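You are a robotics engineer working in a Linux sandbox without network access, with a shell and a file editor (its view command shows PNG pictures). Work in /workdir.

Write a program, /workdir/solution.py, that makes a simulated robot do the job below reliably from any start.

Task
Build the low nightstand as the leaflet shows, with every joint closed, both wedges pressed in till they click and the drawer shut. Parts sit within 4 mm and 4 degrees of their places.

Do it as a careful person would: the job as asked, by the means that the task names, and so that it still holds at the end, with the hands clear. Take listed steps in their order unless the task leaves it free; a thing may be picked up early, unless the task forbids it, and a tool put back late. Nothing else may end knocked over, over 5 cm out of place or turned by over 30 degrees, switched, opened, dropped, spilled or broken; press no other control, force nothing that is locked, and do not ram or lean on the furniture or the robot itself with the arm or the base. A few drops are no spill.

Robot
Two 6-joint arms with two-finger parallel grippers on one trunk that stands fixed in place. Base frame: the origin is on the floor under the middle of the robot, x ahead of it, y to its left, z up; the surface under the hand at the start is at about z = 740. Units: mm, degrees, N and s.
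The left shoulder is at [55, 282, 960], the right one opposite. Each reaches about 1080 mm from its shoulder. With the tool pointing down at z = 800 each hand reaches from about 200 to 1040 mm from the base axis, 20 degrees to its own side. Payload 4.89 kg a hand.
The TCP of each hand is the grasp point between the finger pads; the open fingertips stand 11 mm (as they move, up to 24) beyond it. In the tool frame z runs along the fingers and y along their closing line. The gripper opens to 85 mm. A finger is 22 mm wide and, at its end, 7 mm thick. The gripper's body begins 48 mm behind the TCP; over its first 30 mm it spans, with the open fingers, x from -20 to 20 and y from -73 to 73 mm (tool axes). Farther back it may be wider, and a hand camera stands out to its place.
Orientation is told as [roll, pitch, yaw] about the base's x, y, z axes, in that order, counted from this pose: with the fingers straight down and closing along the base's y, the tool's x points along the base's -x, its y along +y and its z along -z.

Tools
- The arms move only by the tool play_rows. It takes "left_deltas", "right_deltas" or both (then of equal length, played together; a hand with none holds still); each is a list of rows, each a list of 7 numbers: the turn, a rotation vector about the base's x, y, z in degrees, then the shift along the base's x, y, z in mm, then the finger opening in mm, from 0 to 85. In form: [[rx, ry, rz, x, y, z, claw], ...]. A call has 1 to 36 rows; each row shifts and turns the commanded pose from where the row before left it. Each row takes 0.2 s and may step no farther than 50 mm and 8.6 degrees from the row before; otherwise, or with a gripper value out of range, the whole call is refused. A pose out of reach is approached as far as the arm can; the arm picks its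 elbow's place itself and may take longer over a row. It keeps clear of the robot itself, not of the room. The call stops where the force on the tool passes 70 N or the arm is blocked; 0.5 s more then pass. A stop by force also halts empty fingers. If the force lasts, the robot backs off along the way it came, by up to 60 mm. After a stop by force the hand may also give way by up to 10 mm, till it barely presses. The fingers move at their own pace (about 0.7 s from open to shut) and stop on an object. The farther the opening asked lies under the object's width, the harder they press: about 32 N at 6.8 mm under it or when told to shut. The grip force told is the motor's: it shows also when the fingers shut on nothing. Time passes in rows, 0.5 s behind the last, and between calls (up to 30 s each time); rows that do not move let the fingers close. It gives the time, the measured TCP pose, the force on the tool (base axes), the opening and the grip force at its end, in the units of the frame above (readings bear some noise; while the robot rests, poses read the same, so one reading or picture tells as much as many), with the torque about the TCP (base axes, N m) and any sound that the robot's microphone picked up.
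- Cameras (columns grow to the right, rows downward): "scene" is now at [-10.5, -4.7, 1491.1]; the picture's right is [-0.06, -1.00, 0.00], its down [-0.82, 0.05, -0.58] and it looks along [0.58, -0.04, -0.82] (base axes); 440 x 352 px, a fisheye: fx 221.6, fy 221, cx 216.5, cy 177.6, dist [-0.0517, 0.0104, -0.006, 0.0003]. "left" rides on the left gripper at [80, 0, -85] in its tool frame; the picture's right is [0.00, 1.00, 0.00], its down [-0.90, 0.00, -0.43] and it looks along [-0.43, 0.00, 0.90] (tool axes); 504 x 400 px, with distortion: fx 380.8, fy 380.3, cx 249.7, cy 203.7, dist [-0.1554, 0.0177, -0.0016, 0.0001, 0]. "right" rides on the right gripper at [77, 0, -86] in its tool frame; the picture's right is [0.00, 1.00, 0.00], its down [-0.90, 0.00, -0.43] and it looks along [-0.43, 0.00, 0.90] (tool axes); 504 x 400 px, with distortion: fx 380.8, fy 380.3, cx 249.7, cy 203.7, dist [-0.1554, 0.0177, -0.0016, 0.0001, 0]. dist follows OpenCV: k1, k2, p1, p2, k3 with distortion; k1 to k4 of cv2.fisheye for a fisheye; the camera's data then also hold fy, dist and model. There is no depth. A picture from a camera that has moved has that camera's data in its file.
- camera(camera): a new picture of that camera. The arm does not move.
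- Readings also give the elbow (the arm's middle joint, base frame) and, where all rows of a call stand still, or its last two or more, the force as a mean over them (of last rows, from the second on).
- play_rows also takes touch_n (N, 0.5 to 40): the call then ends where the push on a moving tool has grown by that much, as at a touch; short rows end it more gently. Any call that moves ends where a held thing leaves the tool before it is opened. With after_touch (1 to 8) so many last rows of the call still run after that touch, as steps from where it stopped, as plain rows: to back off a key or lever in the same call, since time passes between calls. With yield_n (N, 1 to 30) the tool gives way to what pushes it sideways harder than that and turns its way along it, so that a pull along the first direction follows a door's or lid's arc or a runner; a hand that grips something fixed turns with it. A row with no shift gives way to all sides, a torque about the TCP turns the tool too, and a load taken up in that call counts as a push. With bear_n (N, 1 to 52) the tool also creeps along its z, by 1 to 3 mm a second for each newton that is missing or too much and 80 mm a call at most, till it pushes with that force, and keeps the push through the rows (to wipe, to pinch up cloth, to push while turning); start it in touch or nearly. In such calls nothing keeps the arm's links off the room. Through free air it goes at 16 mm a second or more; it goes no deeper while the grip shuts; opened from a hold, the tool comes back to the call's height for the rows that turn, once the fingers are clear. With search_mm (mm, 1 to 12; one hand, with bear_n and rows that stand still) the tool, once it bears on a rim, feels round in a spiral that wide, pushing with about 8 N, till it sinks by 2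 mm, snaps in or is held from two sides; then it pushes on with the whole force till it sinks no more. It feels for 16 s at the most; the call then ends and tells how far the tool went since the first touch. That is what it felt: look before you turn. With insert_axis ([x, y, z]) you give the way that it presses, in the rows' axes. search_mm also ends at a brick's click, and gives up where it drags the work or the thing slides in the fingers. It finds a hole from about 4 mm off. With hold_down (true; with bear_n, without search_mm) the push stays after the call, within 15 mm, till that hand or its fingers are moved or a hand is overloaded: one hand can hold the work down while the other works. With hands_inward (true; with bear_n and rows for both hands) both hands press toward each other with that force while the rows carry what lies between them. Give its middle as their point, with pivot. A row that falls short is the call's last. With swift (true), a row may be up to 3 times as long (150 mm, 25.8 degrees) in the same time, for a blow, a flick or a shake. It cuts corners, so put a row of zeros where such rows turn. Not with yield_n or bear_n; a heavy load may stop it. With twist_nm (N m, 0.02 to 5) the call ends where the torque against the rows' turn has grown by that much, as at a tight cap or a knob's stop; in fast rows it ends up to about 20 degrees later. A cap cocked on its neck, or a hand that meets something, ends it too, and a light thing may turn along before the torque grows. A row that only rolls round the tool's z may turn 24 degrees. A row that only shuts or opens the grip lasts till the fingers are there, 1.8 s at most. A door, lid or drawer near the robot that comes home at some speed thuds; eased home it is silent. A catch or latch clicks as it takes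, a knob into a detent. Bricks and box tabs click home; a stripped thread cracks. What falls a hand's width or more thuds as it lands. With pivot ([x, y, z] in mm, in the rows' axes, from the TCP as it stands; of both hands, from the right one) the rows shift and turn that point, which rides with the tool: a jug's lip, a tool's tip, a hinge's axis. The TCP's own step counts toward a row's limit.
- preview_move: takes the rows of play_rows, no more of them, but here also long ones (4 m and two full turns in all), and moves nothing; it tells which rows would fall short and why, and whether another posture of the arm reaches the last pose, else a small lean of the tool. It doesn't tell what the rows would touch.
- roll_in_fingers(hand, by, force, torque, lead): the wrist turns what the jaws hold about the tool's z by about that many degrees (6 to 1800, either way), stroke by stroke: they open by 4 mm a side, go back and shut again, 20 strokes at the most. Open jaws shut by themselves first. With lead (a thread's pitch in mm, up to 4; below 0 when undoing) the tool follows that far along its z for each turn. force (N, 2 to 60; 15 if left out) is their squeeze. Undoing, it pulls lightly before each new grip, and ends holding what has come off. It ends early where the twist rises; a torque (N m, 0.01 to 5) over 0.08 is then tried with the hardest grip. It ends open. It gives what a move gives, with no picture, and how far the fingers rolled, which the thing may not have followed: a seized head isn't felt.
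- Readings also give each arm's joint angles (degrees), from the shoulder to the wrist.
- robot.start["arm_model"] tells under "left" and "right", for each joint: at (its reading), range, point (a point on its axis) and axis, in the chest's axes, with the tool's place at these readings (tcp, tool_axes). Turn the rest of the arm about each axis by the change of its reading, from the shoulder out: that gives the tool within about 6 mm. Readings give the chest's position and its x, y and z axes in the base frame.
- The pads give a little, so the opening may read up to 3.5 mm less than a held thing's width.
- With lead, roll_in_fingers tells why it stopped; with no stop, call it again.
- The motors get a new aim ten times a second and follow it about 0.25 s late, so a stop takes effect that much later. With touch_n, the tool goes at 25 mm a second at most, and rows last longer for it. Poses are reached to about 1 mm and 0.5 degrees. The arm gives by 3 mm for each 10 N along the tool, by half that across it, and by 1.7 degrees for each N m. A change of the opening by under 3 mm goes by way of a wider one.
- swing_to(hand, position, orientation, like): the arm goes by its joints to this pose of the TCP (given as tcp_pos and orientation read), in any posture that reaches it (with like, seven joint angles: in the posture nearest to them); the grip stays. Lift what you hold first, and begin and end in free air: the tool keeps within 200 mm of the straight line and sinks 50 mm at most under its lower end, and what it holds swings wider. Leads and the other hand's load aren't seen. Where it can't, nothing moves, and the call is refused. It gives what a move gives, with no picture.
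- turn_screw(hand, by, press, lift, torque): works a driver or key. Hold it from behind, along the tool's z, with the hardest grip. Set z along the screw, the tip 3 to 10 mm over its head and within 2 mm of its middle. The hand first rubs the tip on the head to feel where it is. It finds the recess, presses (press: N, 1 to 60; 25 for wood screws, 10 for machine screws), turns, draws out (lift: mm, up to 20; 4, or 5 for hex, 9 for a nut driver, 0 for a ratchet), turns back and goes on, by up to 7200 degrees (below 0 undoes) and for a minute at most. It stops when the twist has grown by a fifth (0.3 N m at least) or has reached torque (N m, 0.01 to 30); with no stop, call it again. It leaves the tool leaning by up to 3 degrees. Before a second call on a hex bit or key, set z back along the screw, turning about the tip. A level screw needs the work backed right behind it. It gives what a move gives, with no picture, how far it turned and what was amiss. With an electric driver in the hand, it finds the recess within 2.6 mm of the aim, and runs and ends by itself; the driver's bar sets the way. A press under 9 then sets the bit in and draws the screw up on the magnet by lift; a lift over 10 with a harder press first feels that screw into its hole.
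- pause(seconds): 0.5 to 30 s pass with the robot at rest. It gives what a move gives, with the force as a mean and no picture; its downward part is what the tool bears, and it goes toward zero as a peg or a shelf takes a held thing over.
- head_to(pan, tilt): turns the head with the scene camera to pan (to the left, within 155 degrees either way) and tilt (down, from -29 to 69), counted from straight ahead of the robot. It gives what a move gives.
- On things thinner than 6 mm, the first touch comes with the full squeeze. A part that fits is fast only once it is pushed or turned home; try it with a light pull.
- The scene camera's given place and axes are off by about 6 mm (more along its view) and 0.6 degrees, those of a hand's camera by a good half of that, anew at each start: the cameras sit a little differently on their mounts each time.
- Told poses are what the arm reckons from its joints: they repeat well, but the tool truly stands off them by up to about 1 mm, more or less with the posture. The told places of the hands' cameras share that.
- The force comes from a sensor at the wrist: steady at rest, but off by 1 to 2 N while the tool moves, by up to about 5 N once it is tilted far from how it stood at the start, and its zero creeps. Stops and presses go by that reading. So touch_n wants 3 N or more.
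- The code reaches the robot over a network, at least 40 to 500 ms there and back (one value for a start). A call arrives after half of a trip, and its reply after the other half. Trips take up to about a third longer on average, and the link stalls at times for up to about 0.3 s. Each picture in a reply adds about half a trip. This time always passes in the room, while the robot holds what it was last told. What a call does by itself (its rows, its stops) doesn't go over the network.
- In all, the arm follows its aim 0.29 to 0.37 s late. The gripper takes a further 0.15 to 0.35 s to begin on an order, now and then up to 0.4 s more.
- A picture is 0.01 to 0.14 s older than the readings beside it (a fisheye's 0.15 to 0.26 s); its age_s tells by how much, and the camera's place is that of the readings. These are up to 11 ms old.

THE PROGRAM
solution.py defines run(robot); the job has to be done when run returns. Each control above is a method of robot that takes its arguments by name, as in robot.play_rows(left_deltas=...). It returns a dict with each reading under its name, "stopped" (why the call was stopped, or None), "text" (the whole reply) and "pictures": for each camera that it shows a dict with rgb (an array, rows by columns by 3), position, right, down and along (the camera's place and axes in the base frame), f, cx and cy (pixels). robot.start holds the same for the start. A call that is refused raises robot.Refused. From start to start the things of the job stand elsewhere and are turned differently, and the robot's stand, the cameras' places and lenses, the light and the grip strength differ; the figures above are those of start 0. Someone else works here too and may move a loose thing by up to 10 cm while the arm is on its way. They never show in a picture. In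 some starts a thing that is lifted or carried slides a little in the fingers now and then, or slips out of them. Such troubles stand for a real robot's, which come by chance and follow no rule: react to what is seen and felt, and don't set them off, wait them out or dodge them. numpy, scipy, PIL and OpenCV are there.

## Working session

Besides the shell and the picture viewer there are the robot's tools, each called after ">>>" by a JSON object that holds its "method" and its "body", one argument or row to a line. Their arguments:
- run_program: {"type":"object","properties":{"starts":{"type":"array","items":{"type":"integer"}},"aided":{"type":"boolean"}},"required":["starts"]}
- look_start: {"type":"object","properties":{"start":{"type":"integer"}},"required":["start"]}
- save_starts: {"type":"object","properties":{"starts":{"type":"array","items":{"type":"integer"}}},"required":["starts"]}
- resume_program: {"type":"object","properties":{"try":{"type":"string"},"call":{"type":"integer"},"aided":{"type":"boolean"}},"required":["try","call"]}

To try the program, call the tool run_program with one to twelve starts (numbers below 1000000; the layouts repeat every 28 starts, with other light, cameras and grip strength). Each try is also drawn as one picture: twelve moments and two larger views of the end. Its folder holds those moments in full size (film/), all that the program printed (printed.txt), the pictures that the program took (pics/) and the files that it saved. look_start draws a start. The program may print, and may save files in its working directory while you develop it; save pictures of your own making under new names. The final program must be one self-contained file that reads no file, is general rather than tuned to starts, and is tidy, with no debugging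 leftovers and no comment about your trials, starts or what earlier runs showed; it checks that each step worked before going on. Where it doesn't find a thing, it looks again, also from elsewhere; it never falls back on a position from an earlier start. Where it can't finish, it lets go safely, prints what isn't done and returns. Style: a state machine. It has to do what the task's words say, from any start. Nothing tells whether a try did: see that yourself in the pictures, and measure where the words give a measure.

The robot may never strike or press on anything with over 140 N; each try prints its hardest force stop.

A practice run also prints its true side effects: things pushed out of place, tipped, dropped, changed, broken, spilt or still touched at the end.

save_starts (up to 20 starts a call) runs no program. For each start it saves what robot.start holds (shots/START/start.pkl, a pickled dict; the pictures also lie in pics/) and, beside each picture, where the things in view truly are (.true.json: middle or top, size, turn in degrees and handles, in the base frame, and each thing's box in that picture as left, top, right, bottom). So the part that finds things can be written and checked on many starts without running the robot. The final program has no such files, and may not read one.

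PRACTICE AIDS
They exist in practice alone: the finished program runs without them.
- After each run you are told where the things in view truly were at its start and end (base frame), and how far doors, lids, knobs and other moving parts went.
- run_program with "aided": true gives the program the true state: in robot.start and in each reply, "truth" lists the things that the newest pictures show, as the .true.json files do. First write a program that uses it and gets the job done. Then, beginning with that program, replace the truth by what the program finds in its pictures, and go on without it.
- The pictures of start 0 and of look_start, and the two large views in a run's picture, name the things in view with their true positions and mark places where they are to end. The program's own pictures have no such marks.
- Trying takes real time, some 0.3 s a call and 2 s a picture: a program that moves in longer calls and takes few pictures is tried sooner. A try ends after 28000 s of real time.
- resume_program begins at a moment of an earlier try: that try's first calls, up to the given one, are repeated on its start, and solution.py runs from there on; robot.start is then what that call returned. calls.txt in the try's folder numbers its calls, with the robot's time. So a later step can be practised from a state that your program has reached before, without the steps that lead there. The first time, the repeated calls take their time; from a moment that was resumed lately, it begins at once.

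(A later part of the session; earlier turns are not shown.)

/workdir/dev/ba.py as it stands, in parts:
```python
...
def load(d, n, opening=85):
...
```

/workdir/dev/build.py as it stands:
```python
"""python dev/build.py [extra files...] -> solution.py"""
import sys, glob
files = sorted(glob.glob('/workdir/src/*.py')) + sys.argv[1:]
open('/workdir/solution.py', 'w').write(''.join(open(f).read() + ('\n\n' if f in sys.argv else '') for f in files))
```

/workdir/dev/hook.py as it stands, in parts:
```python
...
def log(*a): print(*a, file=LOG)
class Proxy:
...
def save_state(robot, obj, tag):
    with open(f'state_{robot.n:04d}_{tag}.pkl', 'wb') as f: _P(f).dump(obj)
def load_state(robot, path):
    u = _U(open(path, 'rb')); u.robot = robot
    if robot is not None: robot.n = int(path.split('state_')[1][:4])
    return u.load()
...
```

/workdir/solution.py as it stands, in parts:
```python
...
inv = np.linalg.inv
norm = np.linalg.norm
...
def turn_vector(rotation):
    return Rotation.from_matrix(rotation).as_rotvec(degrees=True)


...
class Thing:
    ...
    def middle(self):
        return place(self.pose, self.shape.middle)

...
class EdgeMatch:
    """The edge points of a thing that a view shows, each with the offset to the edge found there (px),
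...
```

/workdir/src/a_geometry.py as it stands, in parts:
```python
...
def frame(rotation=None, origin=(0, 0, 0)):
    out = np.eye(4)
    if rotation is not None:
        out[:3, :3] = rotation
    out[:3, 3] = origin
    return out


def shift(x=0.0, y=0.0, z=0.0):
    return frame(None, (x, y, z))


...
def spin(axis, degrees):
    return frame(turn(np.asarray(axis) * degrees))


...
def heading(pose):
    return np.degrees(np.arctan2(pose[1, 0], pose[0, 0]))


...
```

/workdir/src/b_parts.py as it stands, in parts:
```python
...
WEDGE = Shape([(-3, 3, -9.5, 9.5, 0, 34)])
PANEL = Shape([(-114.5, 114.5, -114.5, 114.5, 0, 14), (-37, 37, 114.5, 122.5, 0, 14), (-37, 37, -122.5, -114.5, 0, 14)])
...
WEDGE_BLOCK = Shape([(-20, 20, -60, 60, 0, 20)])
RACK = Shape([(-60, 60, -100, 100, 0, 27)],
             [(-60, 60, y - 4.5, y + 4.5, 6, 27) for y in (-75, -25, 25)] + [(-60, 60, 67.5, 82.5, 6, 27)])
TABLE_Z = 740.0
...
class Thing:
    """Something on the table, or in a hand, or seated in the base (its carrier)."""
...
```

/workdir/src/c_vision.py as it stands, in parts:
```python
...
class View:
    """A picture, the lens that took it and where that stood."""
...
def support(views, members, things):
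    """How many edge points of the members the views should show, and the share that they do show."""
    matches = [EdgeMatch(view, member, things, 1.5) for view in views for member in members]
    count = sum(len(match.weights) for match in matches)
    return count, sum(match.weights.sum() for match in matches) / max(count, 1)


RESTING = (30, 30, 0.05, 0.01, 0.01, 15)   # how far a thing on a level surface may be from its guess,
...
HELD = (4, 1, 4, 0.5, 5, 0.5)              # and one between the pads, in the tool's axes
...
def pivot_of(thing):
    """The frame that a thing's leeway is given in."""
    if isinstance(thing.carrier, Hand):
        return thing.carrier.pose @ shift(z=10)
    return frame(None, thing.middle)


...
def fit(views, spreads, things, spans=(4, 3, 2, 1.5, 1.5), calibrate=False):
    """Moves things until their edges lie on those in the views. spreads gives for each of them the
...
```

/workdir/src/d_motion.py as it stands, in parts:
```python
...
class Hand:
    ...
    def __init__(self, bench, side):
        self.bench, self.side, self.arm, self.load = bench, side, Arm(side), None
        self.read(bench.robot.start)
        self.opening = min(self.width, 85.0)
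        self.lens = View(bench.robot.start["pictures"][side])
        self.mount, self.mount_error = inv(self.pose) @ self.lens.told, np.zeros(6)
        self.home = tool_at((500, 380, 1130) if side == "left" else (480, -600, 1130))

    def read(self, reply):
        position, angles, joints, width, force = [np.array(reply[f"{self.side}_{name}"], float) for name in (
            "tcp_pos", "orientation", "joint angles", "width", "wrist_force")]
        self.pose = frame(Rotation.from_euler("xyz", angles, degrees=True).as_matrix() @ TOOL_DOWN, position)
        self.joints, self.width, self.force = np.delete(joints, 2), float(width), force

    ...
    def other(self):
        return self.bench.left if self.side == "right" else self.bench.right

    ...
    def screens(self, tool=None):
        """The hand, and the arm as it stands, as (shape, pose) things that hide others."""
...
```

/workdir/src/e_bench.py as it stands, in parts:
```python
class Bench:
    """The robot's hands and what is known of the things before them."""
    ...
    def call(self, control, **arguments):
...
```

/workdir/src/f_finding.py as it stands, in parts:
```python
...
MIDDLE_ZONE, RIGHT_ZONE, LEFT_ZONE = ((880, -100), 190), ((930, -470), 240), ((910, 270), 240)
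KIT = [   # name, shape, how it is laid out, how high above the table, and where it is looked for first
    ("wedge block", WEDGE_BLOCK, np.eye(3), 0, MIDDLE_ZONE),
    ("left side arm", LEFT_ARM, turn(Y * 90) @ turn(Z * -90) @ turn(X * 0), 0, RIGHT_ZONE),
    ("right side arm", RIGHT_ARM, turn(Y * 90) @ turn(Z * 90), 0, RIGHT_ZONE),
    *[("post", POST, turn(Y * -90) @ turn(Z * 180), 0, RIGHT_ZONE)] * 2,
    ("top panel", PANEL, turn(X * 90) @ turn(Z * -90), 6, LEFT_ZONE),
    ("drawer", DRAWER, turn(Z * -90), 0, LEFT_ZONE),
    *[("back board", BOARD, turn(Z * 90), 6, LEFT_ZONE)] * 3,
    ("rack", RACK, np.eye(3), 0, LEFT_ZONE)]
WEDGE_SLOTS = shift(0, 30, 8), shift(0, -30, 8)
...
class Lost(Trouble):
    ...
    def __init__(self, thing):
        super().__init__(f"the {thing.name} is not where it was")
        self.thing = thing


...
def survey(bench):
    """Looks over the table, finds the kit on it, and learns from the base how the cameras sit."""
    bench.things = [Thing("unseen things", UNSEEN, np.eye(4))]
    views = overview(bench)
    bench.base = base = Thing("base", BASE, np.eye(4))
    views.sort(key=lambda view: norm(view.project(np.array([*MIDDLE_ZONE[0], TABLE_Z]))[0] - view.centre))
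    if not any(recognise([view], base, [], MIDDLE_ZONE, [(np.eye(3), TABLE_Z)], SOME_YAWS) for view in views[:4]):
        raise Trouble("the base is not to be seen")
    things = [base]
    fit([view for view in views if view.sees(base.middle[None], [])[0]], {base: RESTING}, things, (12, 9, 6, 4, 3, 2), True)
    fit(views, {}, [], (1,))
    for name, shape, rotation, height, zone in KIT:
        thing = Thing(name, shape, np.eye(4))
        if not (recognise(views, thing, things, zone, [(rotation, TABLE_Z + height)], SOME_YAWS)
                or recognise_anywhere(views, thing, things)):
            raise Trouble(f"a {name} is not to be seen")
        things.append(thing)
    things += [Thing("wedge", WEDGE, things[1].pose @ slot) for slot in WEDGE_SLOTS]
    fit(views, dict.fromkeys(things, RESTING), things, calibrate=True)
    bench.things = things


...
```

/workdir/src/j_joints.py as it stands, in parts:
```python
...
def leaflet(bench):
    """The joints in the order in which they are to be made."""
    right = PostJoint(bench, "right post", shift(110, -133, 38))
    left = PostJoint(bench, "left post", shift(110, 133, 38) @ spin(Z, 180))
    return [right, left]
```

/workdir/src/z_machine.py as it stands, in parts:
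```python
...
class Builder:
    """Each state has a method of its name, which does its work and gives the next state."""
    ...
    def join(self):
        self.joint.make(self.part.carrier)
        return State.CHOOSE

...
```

```bash
cd /workdir; sed -i 's/ @ turn(X \* 0)//' src/f_finding.py; cat > dev/main.py <<'E'
import os
os.makedirs('ov', exist_ok=True)
def draw(v, things, all_things, sc=2, span=2):
    im = cv2.resize(np.ascontiguousarray(v.rgb[:, :, ::-1]), None, fx=sc, fy=sc, interpolation=cv2.INTER_CUBIC)
    for t in things:
        m = EdgeMatch(v, t, all_things, span)
        for p, o, w in zip(m.pixels, m.offsets, m.weights):
            c = (255, 0, 0) if w < .2 else (0, 255, 0) if abs(o) < .7 else (0, 0, 255)
            cv2.circle(im, tuple(np.round(((p + .5) * sc - .5) * 16).astype(int)), 16, c, -1, cv2.LINE_AA, 4)
    return np.ascontiguousarray(im[::-1, ::-1])
def rel(a, b):
    d = inv(a) @ b
    return np.r_[d[:3, 3], turn_vector(d[:3, :3])].round(1)
def truth_of(thing):
    ts = [t for t in (ROBOT.truth or []) if thing.name.split()[-1] in t['name']]
    if not ts: return ''
    t = min(ts, key=lambda t: norm(np.array(t['centre']) - thing.middle))
    return f"mine-true {(thing.middle - t['centre']).round(1).tolist()} tilt {t['tilt']}"
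_refit = refit
def refit(views, thing, spread, things, guesses):
    before, pivot = thing.pose, pivot_of(thing)
    out = _refit(views, thing, spread, things, guesses)
    log('   FIT', thing.name, len(views), 'n=%d share=%.2f' % out, 'moved', rel(pivot, thing.pose @ inv(before) @ pivot), truth_of(thing))
    cv2.imwrite(f'ov/{ROBOT.n:04d}_{thing.name.split()[-1]}.jpg', np.hstack([draw(v, [thing], things) for v in views[-2:]]))
    return out
_advance = Builder.advance
def advance(self):
    if self.state.name != 'PLAN':
        g = self.grasps
        if self.state.name in ('CHOOSE', 'JOIN', 'RECOVER'): self.grasps = None
        save_state(ROBOT, self, self.state.name); self.grasps = g
    s = self.state; t0 = time.process_time()
    log('##', ROBOT.n, s.name, self.joint and self.joint.name)
    _advance(self)
    if self.state.name == 'RECOVER': log('!! TROUBLE', self.trouble)
    if s.name == 'SURVEY': log([h.mount_error for h in self.bench.hands], [(t.name, t.middle.round().tolist()) for t in self.bench.things])
    if s.name == 'PLAN' and self.state.name != 'RECOVER' and self.step is not None and hasattr(self.step, 'hold'):
        g = self.grasps; i = self.step.hold[1]
        log('   STEP', self.state.name, 'hand', self.step.hold[0], 'w', g.widths[i], 'cover %.2f' % g.covers[i], g.poses[i][:3, 3].round(), g.poses[i][:3, 2], 'station', None if self.step.station is None else self.step.station[:3, 3].round(), self.step.taken, '%.1fs' % (time.process_time() - t0))
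Builder.advance = advance
def run(robot):
    global ROBOT
    ROBOT = Proxy(robot)
    if RESUME:
        builder = load_state(ROBOT, RESUME)
        if 'left_tcp_pos' in robot.start:
            for h in builder.bench.hands: h.read(robot.start)
        patch(builder)
    else: builder = Builder(ROBOT)
    try:
        while builder.state is not State.END and not until(builder): builder.advance()
        after(builder)
    except Exception:
        log(traceback.format_exc()); print(traceback.format_exc()[-600:])
    print('calls', ROBOT.n, 't', ROBOT.t, 'made', sum(bool(j.part) for j in builder.joints))
RESUME = None
def patch(builder):
    """bring the pickled joints up to date with the source"""
    old = {j.name: j for j in builder.joints}; new = leaflet(builder.bench)
    for j in new:
        if j.name in old:
            j.part = old[j.name].part
            if builder.joint is old[j.name]: builder.joint = j
    builder.joints = new
def until(builder): return False
def after(builder): pass
E
cat > dev/mk.sh <<'E'
#!/bin/bash
# mk.sh [run-prefix call] [extra python]: dev build, optionally resuming from the last state at that call
cd /workdir; : > /tmp/extra.py
if [ -n "$1" ] && [ "$1" != - ]; then f=$(ls -tr /workdir/runs/$1*/state_$(printf %04d $2)_${4:-}*.pkl | tail -1); echo "RESUME = '$f'" >> /tmp/extra.py; echo $f; fi
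[ -n "$3" ] && echo "$3" >> /tmp/extra.py
python dev/build.py dev/hook.py dev/main.py /tmp/extra.py && python -m py_compile solution.py
E
chmod +x dev/mk.sh; cat > dev/last.sh <<'E'
#!/bin/bash
# last.sh [n] [width] [run-prefix] [grep]: a run's log, shortened
d=$(ls -d /workdir/runs/${3:-}* | tail -1); echo $d
sed -e "s/; the commanded pose now lies on the row's line, as far along as the tool got//; s/the force on the tool changed by as much as was asked/TOUCH/; s/ (right hand)//; s/ (left hand)//; s/; the commanded pose is now the measured one//; s/, / /g; s/camera{'camera': /cam /" $d/log.txt | grep -E "${4:-.}" | tail -n ${1:-60} | cut -c1-${2:-300}
E
dev/mk.sh
```

```text
(no output)
```

>>> {"method": "run_program", "body": {
  "starts": [0],
  "aided": true
}}

```text
start 0: the program ran to its end; ended at 40 s after 26 calls; force stops 0; side effects: none; picture: runs/012_start0/film.png
truly, at the start (base frame, mm): nightstand base middle [954.0, -114.0, 759.0], turned -86.0 degrees; grooved post middle [923.0, -309.0, 755.0], turned -90.0 degrees; left side arm middle [781.0, -579.0, 765.0], turned 148.0 degrees; grooved post middle [899.0, -381.0, 755.0], turned -89.0 degrees; right side arm middle [951.0, -552.0, 765.0], turned 29.0 degrees; back board middle [900.0, 97.0, 791.0], turned 0.0 degrees; back board middle [900.0, 147.0, 791.0], turned 0.0 degrees; back board middle [900.0, 197.0, 791.0], turned 0.0 degrees; lugged top panel middle [900.0, 247.0, 861.0], turned 0.0 degrees; oak-fronted drawer box middle [919.0, 404.0, 790.0], turned 173.0 degrees; walnut wedge middle [753.0, -80.0, 765.0], turned -90.0 degrees; walnut wedge middle [753.0, -140.0, 765.0], turned -90.0 degrees
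truly, at the end (base frame, mm): nightstand base middle [954.0, -114.0, 759.0], turned -86.0 degrees; grooved post middle [923.0, -309.0, 755.0], turned -90.0 degrees; left side arm middle [781.0, -579.0, 765.0], turned 148.0 degrees; grooved post middle [899.0, -381.0, 755.0], turned -89.0 degrees; right side arm middle [951.0, -552.0, 765.0], turned 29.0 degrees; back board middle [900.0, 97.0, 791.0], turned 0.0 degrees; back board middle [900.0, 147.0, 791.0], turned 0.0 degrees; back board middle [900.0, 197.0, 791.0], turned 0.0 degrees; lugged top panel middle [900.0, 247.0, 861.0], turned 0.0 degrees; oak-fronted drawer box middle [919.0, 404.0, 790.0], turned 173.0 degrees
SURVEY: a rack is not to be seen
calls 26 t 39.8 made 0
```

```bash
cd /workdir; cat > dev/env.py <<'E'
import sys, os, pickle, glob, json, time
os.environ['OMP_NUM_THREADS'] = '1'
for _f in sorted(glob.glob('/workdir/src/*.py')):
    exec(compile(open(_f).read(), _f, 'exec'))
np.set_printoptions(suppress=True, linewidth=200, precision=2)
def draw(v, things, all_things=None, sc=2, span=2):
    im = cv2.resize(np.ascontiguousarray(v.rgb[:, :, ::-1]), None, fx=sc, fy=sc, interpolation=cv2.INTER_CUBIC)
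    for t in things:
        m = EdgeMatch(v, t, all_things or things, span)
        for p, o, w in zip(m.pixels, m.offsets, m.weights):
            c = (255, 0, 0) if w < .2 else (0, 255, 0) if abs(o) < .7 else (0, 0, 255)
            cv2.circle(im, tuple(np.round(((p + .5) * sc - .5) * 16).astype(int)), 14, c, -1, cv2.LINE_AA, 4)
    return np.ascontiguousarray(im[::-1, ::-1]) if not v.fisheye else im
def mosaic(ims, n, path):
    ims = list(ims)
    while len(ims) % n: ims.append(np.zeros_like(ims[0]))
    cv2.imwrite(path, np.vstack([np.hstack(ims[i:i+n]) for i in range(0, len(ims), n)]))
def load_survey(d):
    start, out = pickle.load(open(f'{d}/survey.pkl', 'rb'))
    class R: pass
    R.start = start
    b = Bench(R); views = []; truth = {}
    for side, reading, r in out:
        h = getattr(b, side)
        for k in b.hands: k.read(reading)
        v = View(r['pictures'][side], h); v.screens = h.screens(h.pose) + h.other.screens(); views.append(v)
        for t in r.get('truth', []): truth[(t['name'], tuple(t['centre']))] = t
    return b, views, list(truth.values())
def load_view(b, path):
    """a picture of a run as a View of the bench's hand"""
    pic = json.load(open(path.replace('.png', '.json'))); pic['rgb'] = cv2.imread(path)[:, :, ::-1].copy()
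    h = b.left if 'left' in os.path.basename(path) else b.right
    v = View(pic, h); v.screens = h.screens(v.told @ inv(h.mount)); return v
_cwd = os.getcwd(); os.chdir('/tmp'); exec(open('/workdir/dev/hook.py').read()); os.chdir(_cwd)
def log(*a): print(*a)
def rel(a, b):
    d = inv(a) @ b
    return np.r_[d[:3, 3], turn_vector(d[:3, :3])].round(2)
def state(run, n, tag=''):
    return load_state(None, sorted(glob.glob(f'/workdir/runs/{run}*/state_{n:04d}_{tag}*.pkl'), key=os.path.getmtime)[-1])
E
cat > /tmp/s1.py <<'E'
exec(open('/workdir/dev/env.py').read())
b,views,truth=load_survey('/workdir/runs/007_start0')
def overview(b): return list(views)
KIT.pop()
t=time.time(); survey(b); print(time.time()-t,[(t.name,t.middle.round().tolist(),round(support(views,[t],b.things)[1],2)) for t in b.things])
r=Thing('rack',RACK,shift(909,171,740)); th=b.things+[r]
fit(views,{r:RESTING},th); print(r.middle,support(views,[r],th))
mosaic([draw(v,[r],th,1.5) for v in views[7:10]]+[draw(views[6],[b.things[1]]+b.things[-2:],th,1.5)],2,'/tmp/a.png')
E
python /tmp/s1.py
```

```text
43.56235599517822 [('base', [954.0, -115.0, 759.0], np.float64(0.88)), ('wedge block', [753.0, -111.0, 750.0], np.float64(0.95)), ('left side arm', [780.0, -580.0, 765.0], np.float64(0.88)), ('right side arm', [951.0, -553.0, 765.0], np.float64(0.89)), ('post', [922.0, -310.0, 755.0], np.float64(0.85)), ('post', [898.0, -382.0, 755.0], np.float64(0.92)), ('top panel', [900.0, 245.0, 861.0], np.float64(0.82)), ('drawer', [919.0, 402.0, 790.0], np.float64(0.93)), ('back board', [900.0, 195.0, 791.0], np.float64(0.87)), ('back board', [900.0, 146.0, 791.0], np.float64(0.77)), ('back board', [900.0, 96.0, 791.0], np.float64(0.7)), ('wedge', [753.0, -81.0, 765.0], np.float64(0.78)), ('wedge', [753.0, -141.0, 765.0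], np.float64(0.82))]
[910.64 170.36 753.52] (699, np.float64(0.7314920382622037))
```

View /tmp/a.png

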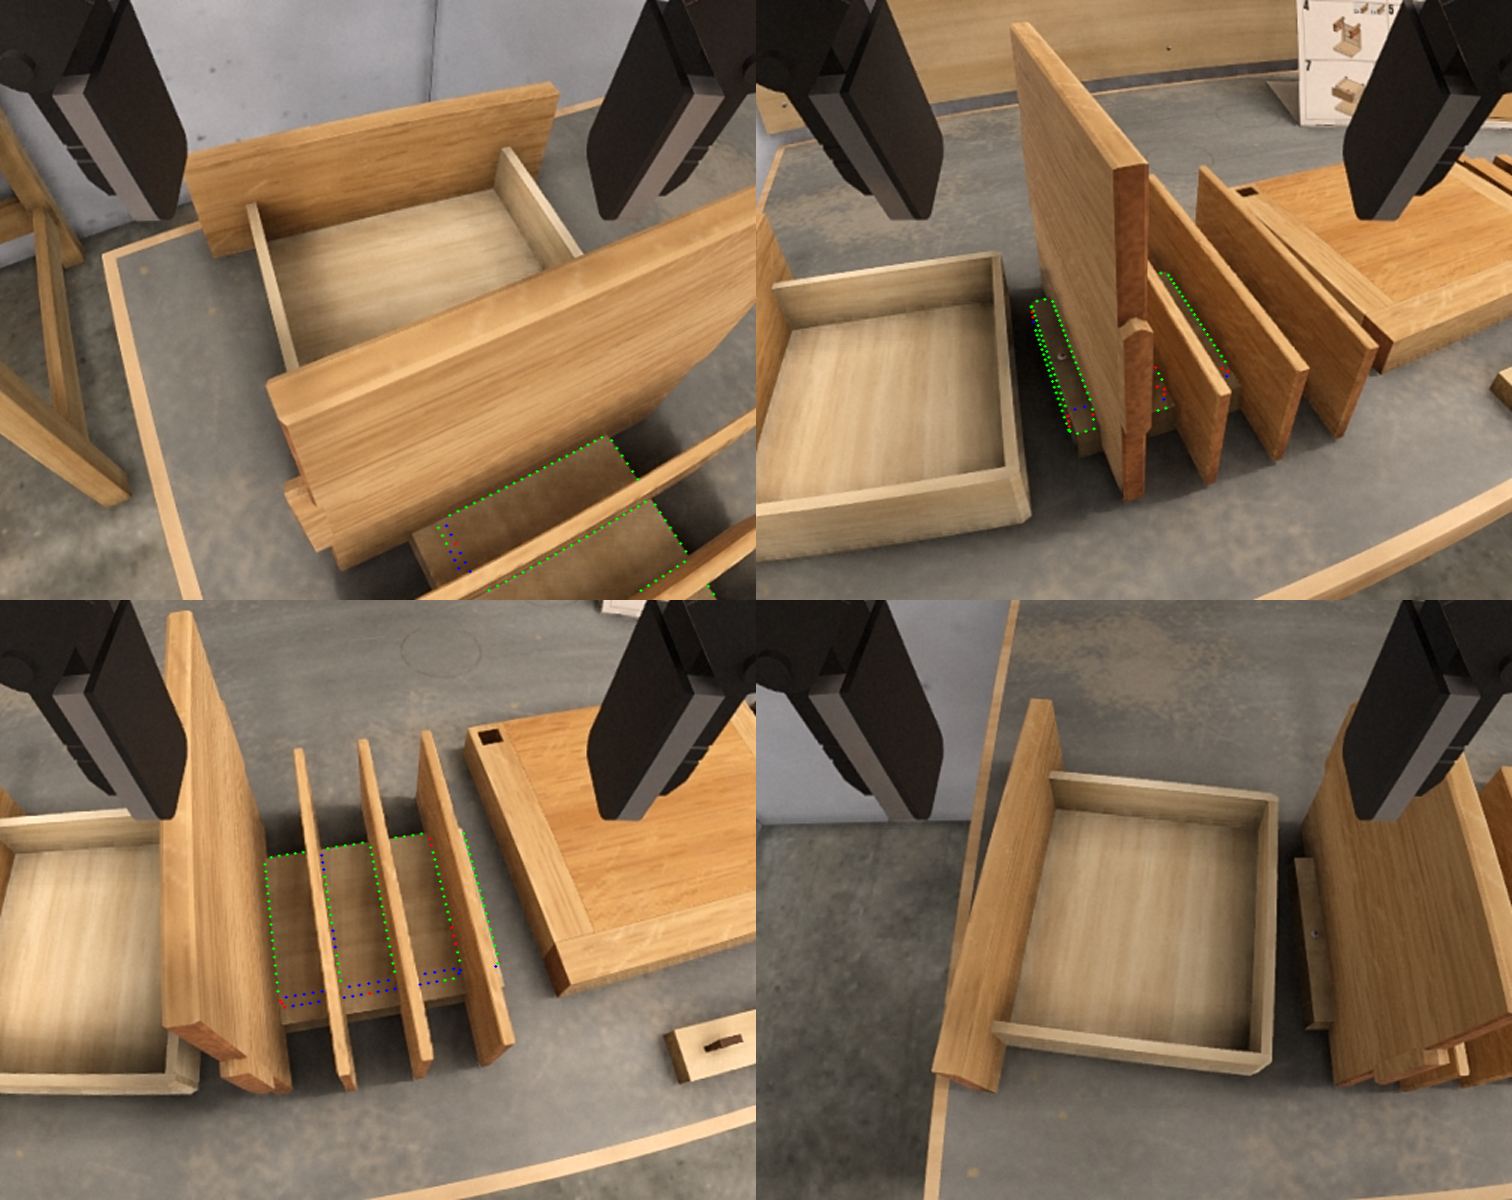

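```bash
cd /workdir; python - <<'E'
exec(open('/workdir/dev/env.py').read())
fs=sorted(glob.glob('runs/005_start0/pics/0*_left.png'))[1:]
mosaic([cv2.putText(cv2.resize(cv2.imread(f)[::-1,::-1].copy(),None,fx=.7,fy=.7,interpolation=cv2.INTER_AREA),f[-12:-9],(5,20),0,.6,(0,0,255),2) for f in fs],5,'/tmp/a.png')
E
```

```text
(no output)
```

View /tmp/a.png

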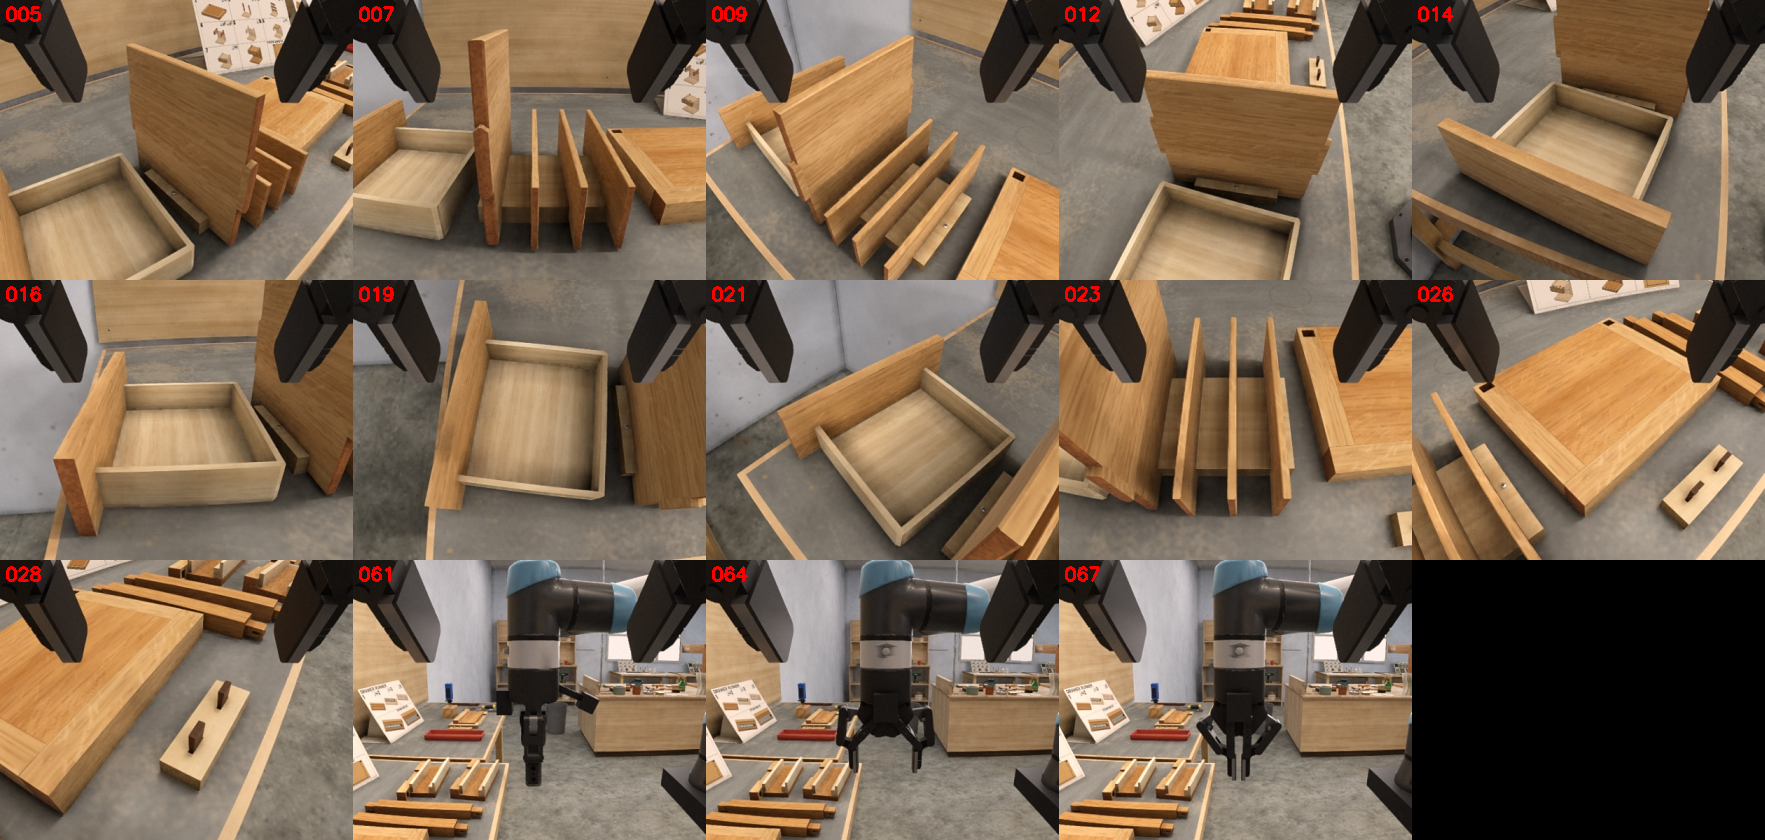

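```bash
cd /workdir; python - <<'E'
exec(open('/workdir/dev/env.py').read())
def c(n,x0,y0,x1,y1,s): 
    im=cv2.imread(f'runs/005_start0/pics/{n}_left.png')[::-1,::-1][y0:y1,x0:x1]; return cv2.resize(im,None,fx=s,fy=s,interpolation=cv2.INTER_CUBIC)
cv2.imwrite('/tmp/a.png',np.hstack([c('007',150,30,250,360,3),c('005',310,50,410,380,3),c('009',80,50,180,380,3),c('023',0,60,140,390,3)]))
E
```

```text
(no output)
```

View /tmp/a.png

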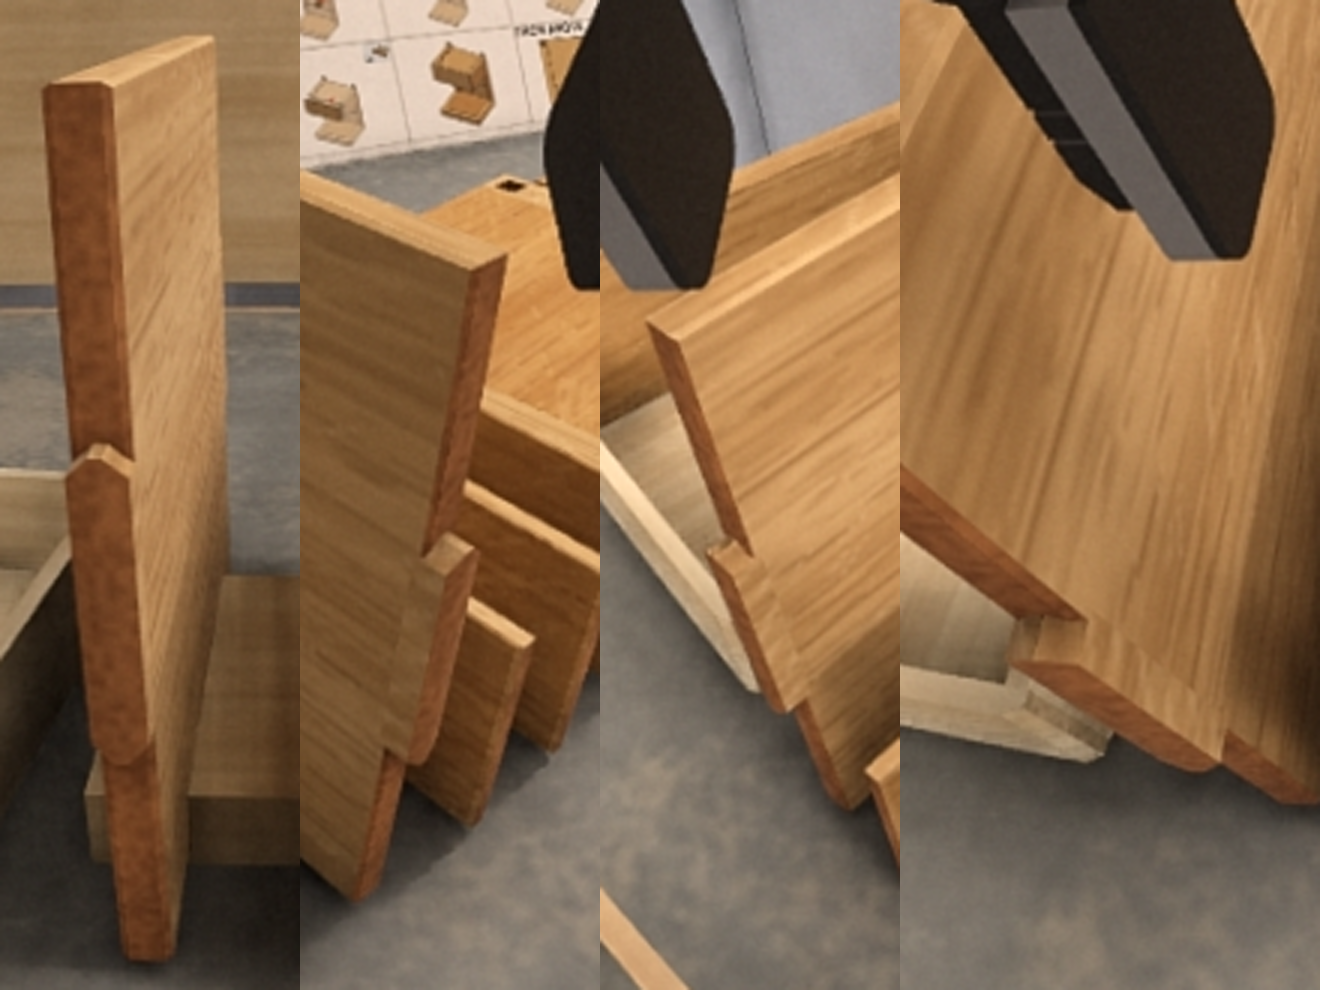

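```bash
cd /workdir; sed -i 's/(-60, 60, -100, 100, 0, 27)/(-70, 70, -100, 100, 0, 27)/; s/\[(-60, 60, y - 4.5/[(-70, 70, y - 4.5/; s/\[(-60, 60, 67.5/[(-70, 70, 67.5/' src/b_parts.py; cat > /tmp/s1.py <<'E'
exec(open('/workdir/dev/env.py').read())
for n in sys.argv[1:]:
    b,views,truth=load_survey('/workdir/runs/007_start'+n)
    def overview(b): return list(views)
    t=time.time()
    try: survey(b)
    except Trouble as e: print(n,e); continue
    C=np.array([t['centre'] for t in truth])
    print(n,round(time.time()-t),' '.join('%s %.1f/%.2f'%(t.name.split()[-1],norm(C-t.middle,axis=1).min(),support(views,[t],b.things)[1]) for t in b.things))
E
(python /tmp/s1.py 0 2 4 & python /tmp/s1.py 11 13 17; wait)
```

```text
11 a rack is not to be seen
13 a rack is not to be seen
17 49 base 1.1/0.94 block 32.4/0.92 arm 1.1/0.88 arm 2.4/0.82 post 1.7/0.87 post 2.0/0.82 panel 1.6/0.87 drawer 2.0/0.90 board 1.1/0.88 board 1.4/0.89 board 1.5/0.82 rack 44.3/0.83 wedge 1.3/0.79 wedge 1.3/0.79
0 a rack is not to be seen
2 a rack is not to be seen
4 52 base 1.2/0.90 block 32.8/0.94 arm 0.9/0.80 arm 0.4/0.84 post 0.9/0.83 post 1.3/0.90 panel 0.7/0.86 drawer 1.2/0.89 board 0.5/0.87 board 0.5/0.84 board 0.5/0.76 rack 44.7/0.80 wedge 0.6/0.77 wedge 0.8/0.79
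```

```bash
cd /workdir; python - <<'E'
def sub(path, old, new):
    s=open(path).read(); assert s.count(old)==1,(path,old,s.count(old)); open(path,'w').write(s.replace(old,new))
sub('src/f_finding.py',''' 6, LEFT_ZONE)] * 3,
    ("rack", RACK, np.eye(3), 0, LEFT_ZONE)]''',''' 6, LEFT_ZONE)] * 3]''')
sub('src/f_finding.py','''    things += [Thing("wedge", WEDGE, things[1].pose @ slot) for slot in WEDGE_SLOTS]
''','''    block, panel = [next(thing for thing in things if thing.shape is shape) for shape in (WEDGE_BLOCK, PANEL)]
    things += [Thing("wedge", WEDGE, block.pose @ slot) for slot in WEDGE_SLOTS]
    things.append(Thing("rack", RACK, shift(*panel.middle[:2], TABLE_Z) @ spin(Z, heading(panel.pose @ spin(Z, 90)))
                        @ shift(y=-PANEL_SLOT)))
''')
sub('src/b_parts.py','RACK = Shape','PANEL_SLOT = 75.0\nRACK = Shape')
sub('src/b_parts.py','(-70, 70, 67.5, 82.5, 6, 27)','(-70, 70, PANEL_SLOT - 7.5, PANEL_SLOT + 7.5, 6, 27)')
E
python - <<'E'
exec(open('/workdir/dev/env.py').read())
print(heading(frame(KIT[5][2])@spin(Z,90)))
E
dev/mk.sh
```

```text
0.0
```

>>> {"method": "run_program", "body": {
  "starts": [0],
  "aided": true
}}

```text
start 0: the program ran to its end; ended at 117 s after 46 calls; force stops 0; side effects: low post is still touched; picture: runs/013_start0/film.png
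truly, at the start (base frame, mm): nightstand base middle [954.0, -114.0, 759.0], turned -86.0 degrees; grooved post middle [923.0, -309.0, 755.0], turned -90.0 degrees; left side arm middle [781.0, -579.0, 765.0], turned 148.0 degrees; grooved post middle [899.0, -381.0, 755.0], turned -89.0 degrees; right side arm middle [951.0, -552.0, 765.0], turned 29.0 degrees; back board middle [900.0, 97.0, 791.0], turned 0.0 degrees; back board middle [900.0, 147.0, 791.0], turned 0.0 degrees; back board middle [900.0, 197.0, 791.0], turned 0.0 degrees; lugged top panel middle [900.0, 247.0, 861.0], turned 0.0 degrees; oak-fronted drawer box middle [919.0, 404.0, 790.0], turned 173.0 degrees; walnut wedge middle [753.0, -80.0, 765.0], turned -90.0 degrees; walnut wedge middle [753.0, -140.0, 765.0], turned -90.0 degrees
truly, at the end (base frame, mm): nightstand base middle [954.0, -114.0, 759.0], turned -86.0 degrees; grooved post middle [897.0, -204.0, 832.0], turned -161.0 degrees; left side arm middle [781.0, -579.0, 765.0], turned 148.0 degrees; grooved post middle [899.0, -381.0, 755.0], turned -89.0 degrees; right side arm middle [951.0, -552.0, 765.0], turned 29.0 degrees; back board middle [900.0, 97.0, 791.0], turned 0.0 degrees; back board middle [900.0, 147.0, 791.0], turned 0.0 degrees; back board middle [900.0, 197.0, 791.0], turned 0.0 degrees; lugged top panel middle [900.0, 247.0, 861.0], turned 0.0 degrees; oak-fronted drawer box middle [919.0, 404.0, 790.0], turned 173.0 degrees; leaflet middle [1291.0, -405.0, 873.0], turned -106.0 degrees
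PICK_UP: the post is not where it was
calls 46 t 116.5 made 0
```

```bash
cd /workdir; dev/last.sh 200 260 | tail -n +28
```

```text
26 t=41.4  Rx11 d=[-259.7 -253.7 200.3] c=85 -> [479.7 -599.8 1129.5] [0.0 -0.5 -0.1] F[0.6 -0.1 0.8] M[0.02 0.08 -0.01] w=85.1 g=0.1 
[array([ 0.96  7.4   5.1  -0.29  0.27  0.09]) array([ 0.14  3.93 -0.08  0.32 -0.22  0.45])] [('base' [954.0 -115.0 759.0]) ('wedge block' [753.0 -111.0 750.0]) ('left side arm' [780.0 -580.0 765.0]) ('right side arm' [951.0 -553.0 765.0]) ('post' [922.0 -310.0
## 26 CHOOSE None
## 26 PLAN right post
   STEP PICK_UP hand 1 w 34.0 cover 0.46 [-20.   0. 133.] [1. 0. 0.] station [ 939. -329.  793.] None 2.7s
## 26 PICK_UP right post
27 t=76.4  Rx16 d=[441.4 289.6 -304.7] c=42 -> [920.4 -311.2 825.1] [-0.3 0.5 0.3] F[0.1 0.1 1.2] M[0.01 0.01 0.01] w=41.9 g=0.0 
28 t=76.4 cam 'right'} 
   FIT post 1 n=154 share=0.99 moved [-0.   0.6  0.   0.  -0.  -0. ] mine-true [-0.9 -0.6 0.0] tilt 90
29 t=80.5 {'touch_n': 12} Rx7 d=[0.4 1.5 -50.4] c=42 -> [921.1 -309.1 774.5] [0.2 0.0 0.3] F[0.3 0.6 0.9] M[-0.07 0.04 0.01] w=41.9 g=0.1 
30 t=82.7  Rx1 d=[0.0 0.0 0.0] c=0 -> [921.1 -309.1 774.6] [0.2 -0.4 0.4] F[-0.4 0.0 3.5] M[0.07 0.31 0.05] w=33.9 g=31.7 
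31 t=84.5  Rx5 d=[0.0 0.0 40.0] c=0 -> [921.5 -309.2 813.9] [0.2 -0.4 0.3] F[-0.1 -0.2 -1.9] M[0.05 -0.02 -0.02] w=33.9 g=31.9 
32 t=84.5 cam 'right'} 
   FIT post 1 n=84 share=0.99 moved [ 0.  -0.4  0.4 -0.   0.2  0.1] mine-true [-0.3 -1.0 0.1] tilt 90
## 32 PLAN right post
   STEP SET_DOWN hand 1 w 34.0 cover 0.46 [-20.  -1. 133.] [ 1.    0.   -0.01] station [ 939. -329.  793.] None 2.3s
## 32 SET_DOWN right post
33 t=92.1  Rx19 d=[-26.2 106.5 38.9] c=0 -> [895.1 -202.5 852.7] [0.1 -0.3 -70.5] F[0.1 -0.5 -0.3] M[0.08 0.0 0.01] w=33.9 g=32.2 
34 t=92.1 cam 'right'} 
   FIT post 1 n=84 share=0.84 moved [ 0.  -0.   0.4 -0.  -0.5 -0.1] mine-true [-0.6 -0.5 -0.5] tilt 90
35 t=94.0  Rx4 d=[0.7 1.5 -27.5] c=0 -> [895.8 -201.4 825.7] [0.0 -0.3 -70.5] F[0.1 -0.2 -0.8] M[0.04 0.03 0.01] w=33.9 g=31.9 
36 t=96.0 {'touch_n': 4} Rx7 d=[-0.2 -1.4 -20.3] c=0 -> [895.9 -201.9 813.0] [-0.5 -0.1 -71.0] F[0.1 0.4 -0.9] M[-0.03 0.01 0.02] w=33.6 g=32.1 ["stopped in row 7: TOUCH"]
37 t=97.4  Rx1 d=[0.0 0.0 0.0] c=60 -> [895.9 -201.9 813.1] [-0.5 -0.1 -71.0] F[0.5 0.2 1.2] M[-0.02 0.06 0.0] w=60.0 g=0.0 
38 t=99.2  Rx5 d=[0.4 0.2 50.0] c=60 -> [896.8 -201.9 862.7] [-0.5 -0.1 -71.0] F[0.5 0.0 0.6] M[0.02 0.06 -0.01] w=60.5 g=0.0 
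39 t=99.2 cam 'right'} 
   FIT post 1 n=165 share=0.96 moved [ 0.  -0.  -0.  -0.  -0.  -0.5] mine-true [-1.0 0.0 -0.0] tilt 90
## 39 PLAN right post
   STEP PICK_UP hand 1 w 34.0 cover 0.58 [-16.   0. 119.] [ 0.71  0.   -0.71] station None None 0.4s
## 39 PICK_UP right post
40 t=108.2  Rx36 d=[6.2 13.4 4.3] c=60 -> [902.5 -188.0 868.1] [-15.8 36.0 86.7] F[0.4 0.9 2.1] M[0.12 0.18 -0.08] w=60.5 g=0.0 
41 t=110.0  Rx5 d=[-14.7 6.9 -23.2] c=60 -> [888.2 -181.6 844.5] [0.1 44.9 109.1] F[0.5 1.5 3.2] M[0.22 0.22 -0.12] w=60.0 g=0.0 
42 t=110.0 cam 'right'} 
   FIT post 1 n=172 share=0.87 moved [ 0.9 -0.1 -0.  -0.  -0.   0.1] mine-true [-0.0 -0.1 -0.0] tilt 90
43 t=113.1 {'touch_n': 12} Rx7 d=[13.8 -35.2 -34.9] c=60 -> [901.9 -216.3 809.6] [0.1 45.0 109.0] F[0.5 2.8 3.2] M[0.07 0.24 -0.17] w=60.0 g=0.0 
44 t=114.7  Rx1 d=[0.0 0.0 0.0] c=0 -> [901.9 -216.3 809.7] [0.1 45.0 109.0] F[0.6 1.5 3.7] M[-0.03 0.14 -0.13] w=33.9 g=32.1 
45 t=116.5  Rx5 d=[0.0 0.0 40.0] c=0 -> [902.2 -216.8 848.7] [0.1 45.0 109.0] F[-0.1 1.8 0.1] M[0.04 0.13 -0.09] w=33.9 g=31.8 
46 t=116.5 cam 'right'} 
   FIT post 1 n=127 share=0.52 moved [ -6.4  -1.5 -13.4  -0.3   4.6   0.2] mine-true [-5.1 12.5 2.6] tilt 90
!! TROUBLE the post is not where it was
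## 46 RECOVER right post
```

```bash
cd /workdir; cat > dev/ov.py <<'E'
"""ov.py run-prefix call... : overlays side by side in /tmp/a.png"""
import sys, glob, cv2, numpy as np
d = sorted(glob.glob(f'/workdir/runs/{sys.argv[1]}*'))[-1]
ims = []
for n in sys.argv[2:]:
    for f in sorted(glob.glob(f'{d}/ov/{int(n.split("_")[0]):04d}_{n.split("_")[1] if "_" in n else ""}*.jpg')):
        im = cv2.imread(f)
        for k in range(im.shape[1] // 1008):
            ims.append(cv2.putText(cv2.resize(im[:, k * 1008:(k + 1) * 1008], (756, 600), interpolation=cv2.INTER_AREA), f.split('/')[-1][:-4], (5, 22), 0, .7, (0, 255, 255), 2))
n = min(2, len(ims))
while len(ims) % n: ims.append(ims[0] * 0)
cv2.imwrite('/tmp/a.png', np.vstack([np.hstack(ims[i:i + n]) for i in range(0, len(ims), n)]))
E
python dev/ov.py 013 42 46
```

```text
(no output)
```

View /tmp/a.png

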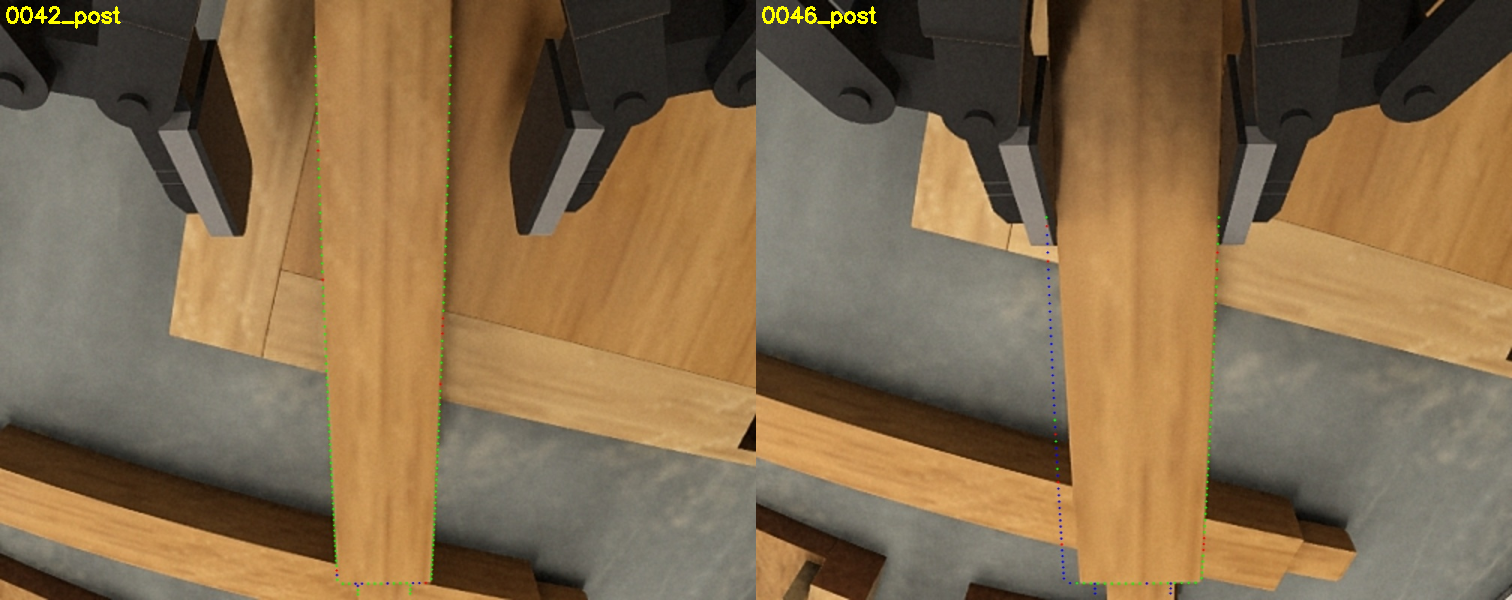

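```bash
cd /workdir; cat > /tmp/s2.py <<'E'
exec(open('/workdir/dev/env.py').read())
B=state('013',46); b=B.bench; h=b.right; p=h.load
v=load_view(b,'/workdir/runs/013_start0/pics/046_right.png')
print(support([v],[p],b.things)); ims=[draw(v,[p],b.things,1.5)]
l0=p.local
for sp in (6,4,3,2,1.5):
    fit([v],{p:HELD},b.things,(sp,)); print(rel(np.eye(4),p.local@inv(l0)),support([v],[p],b.things))
ims.append(draw(v,[p],b.things,1.5)); mosaic(ims,2,'/tmp/a.png')
E
python /tmp/s2.py
```

```text
Traceback (most recent call last):
  File "/tmp/s2.py", line 2, in <module>
    B=state('013',46); b=B.bench; h=b.right; p=h.load
  File "<string>", line 40, in state
  File "<string>", line 43, in load_state
  File "/workdir/src/f_finding.py", line 31, in __init__
    super().__init__(f"the {thing.name} is not where it was")
                            ^^^^^^^^^^
AttributeError: 'str' object has no attribute 'name'
```

View /tmp/a.png

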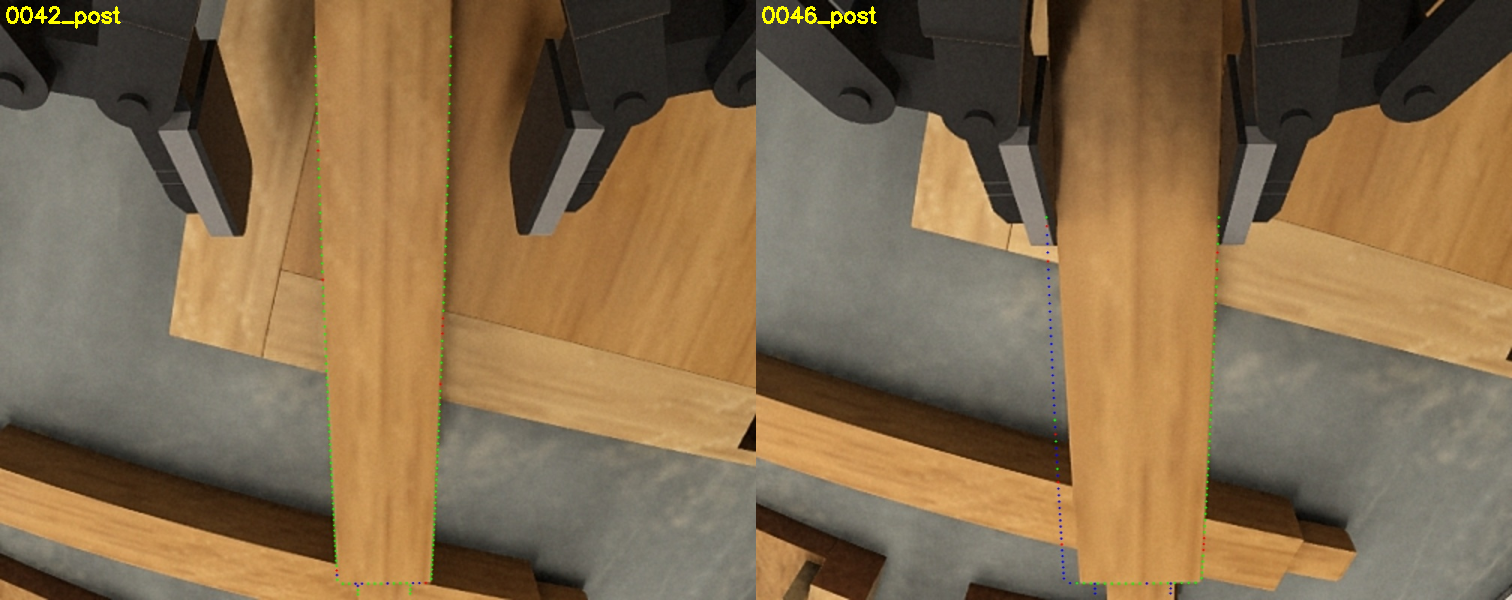

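```bash
cd /workdir; cat > dev/ed.py <<'E'
def sub(path, old, new):
    path='/workdir/'+path
    s=open(path).read(); assert s.count(old)==1,(path,old,s.count(old)); open(path,'w').write(s.replace(old,new))
def between(path, a, b, new):
    path='/workdir/'+path
    s=open(path).read(); i=s.index(a); j=s.index(b,i) if b else len(s); open(path,'w').write(s[:i]+new+s[j:])
E
python - <<'E'
exec(open('dev/ed.py').read())
between('src/f_finding.py','    def __init__(self, thing):','def looking_at','''    def __init__(self, thing):
        super().__init__(thing)
        self.thing = thing

    def __str__(self):
        return f"the {self.thing.name} is not where it was"


''')
E
python /tmp/s2.py
```

```text
Traceback (most recent call last):
  File "/tmp/s2.py", line 3, in <module>
    v=load_view(b,'/workdir/runs/013_start0/pics/046_right.png')
  File "<string>", line 31, in load_view
FileNotFoundError: [Errno 2] No such file or directory: '/workdir/runs/013_start0/pics/046_right.json'
```

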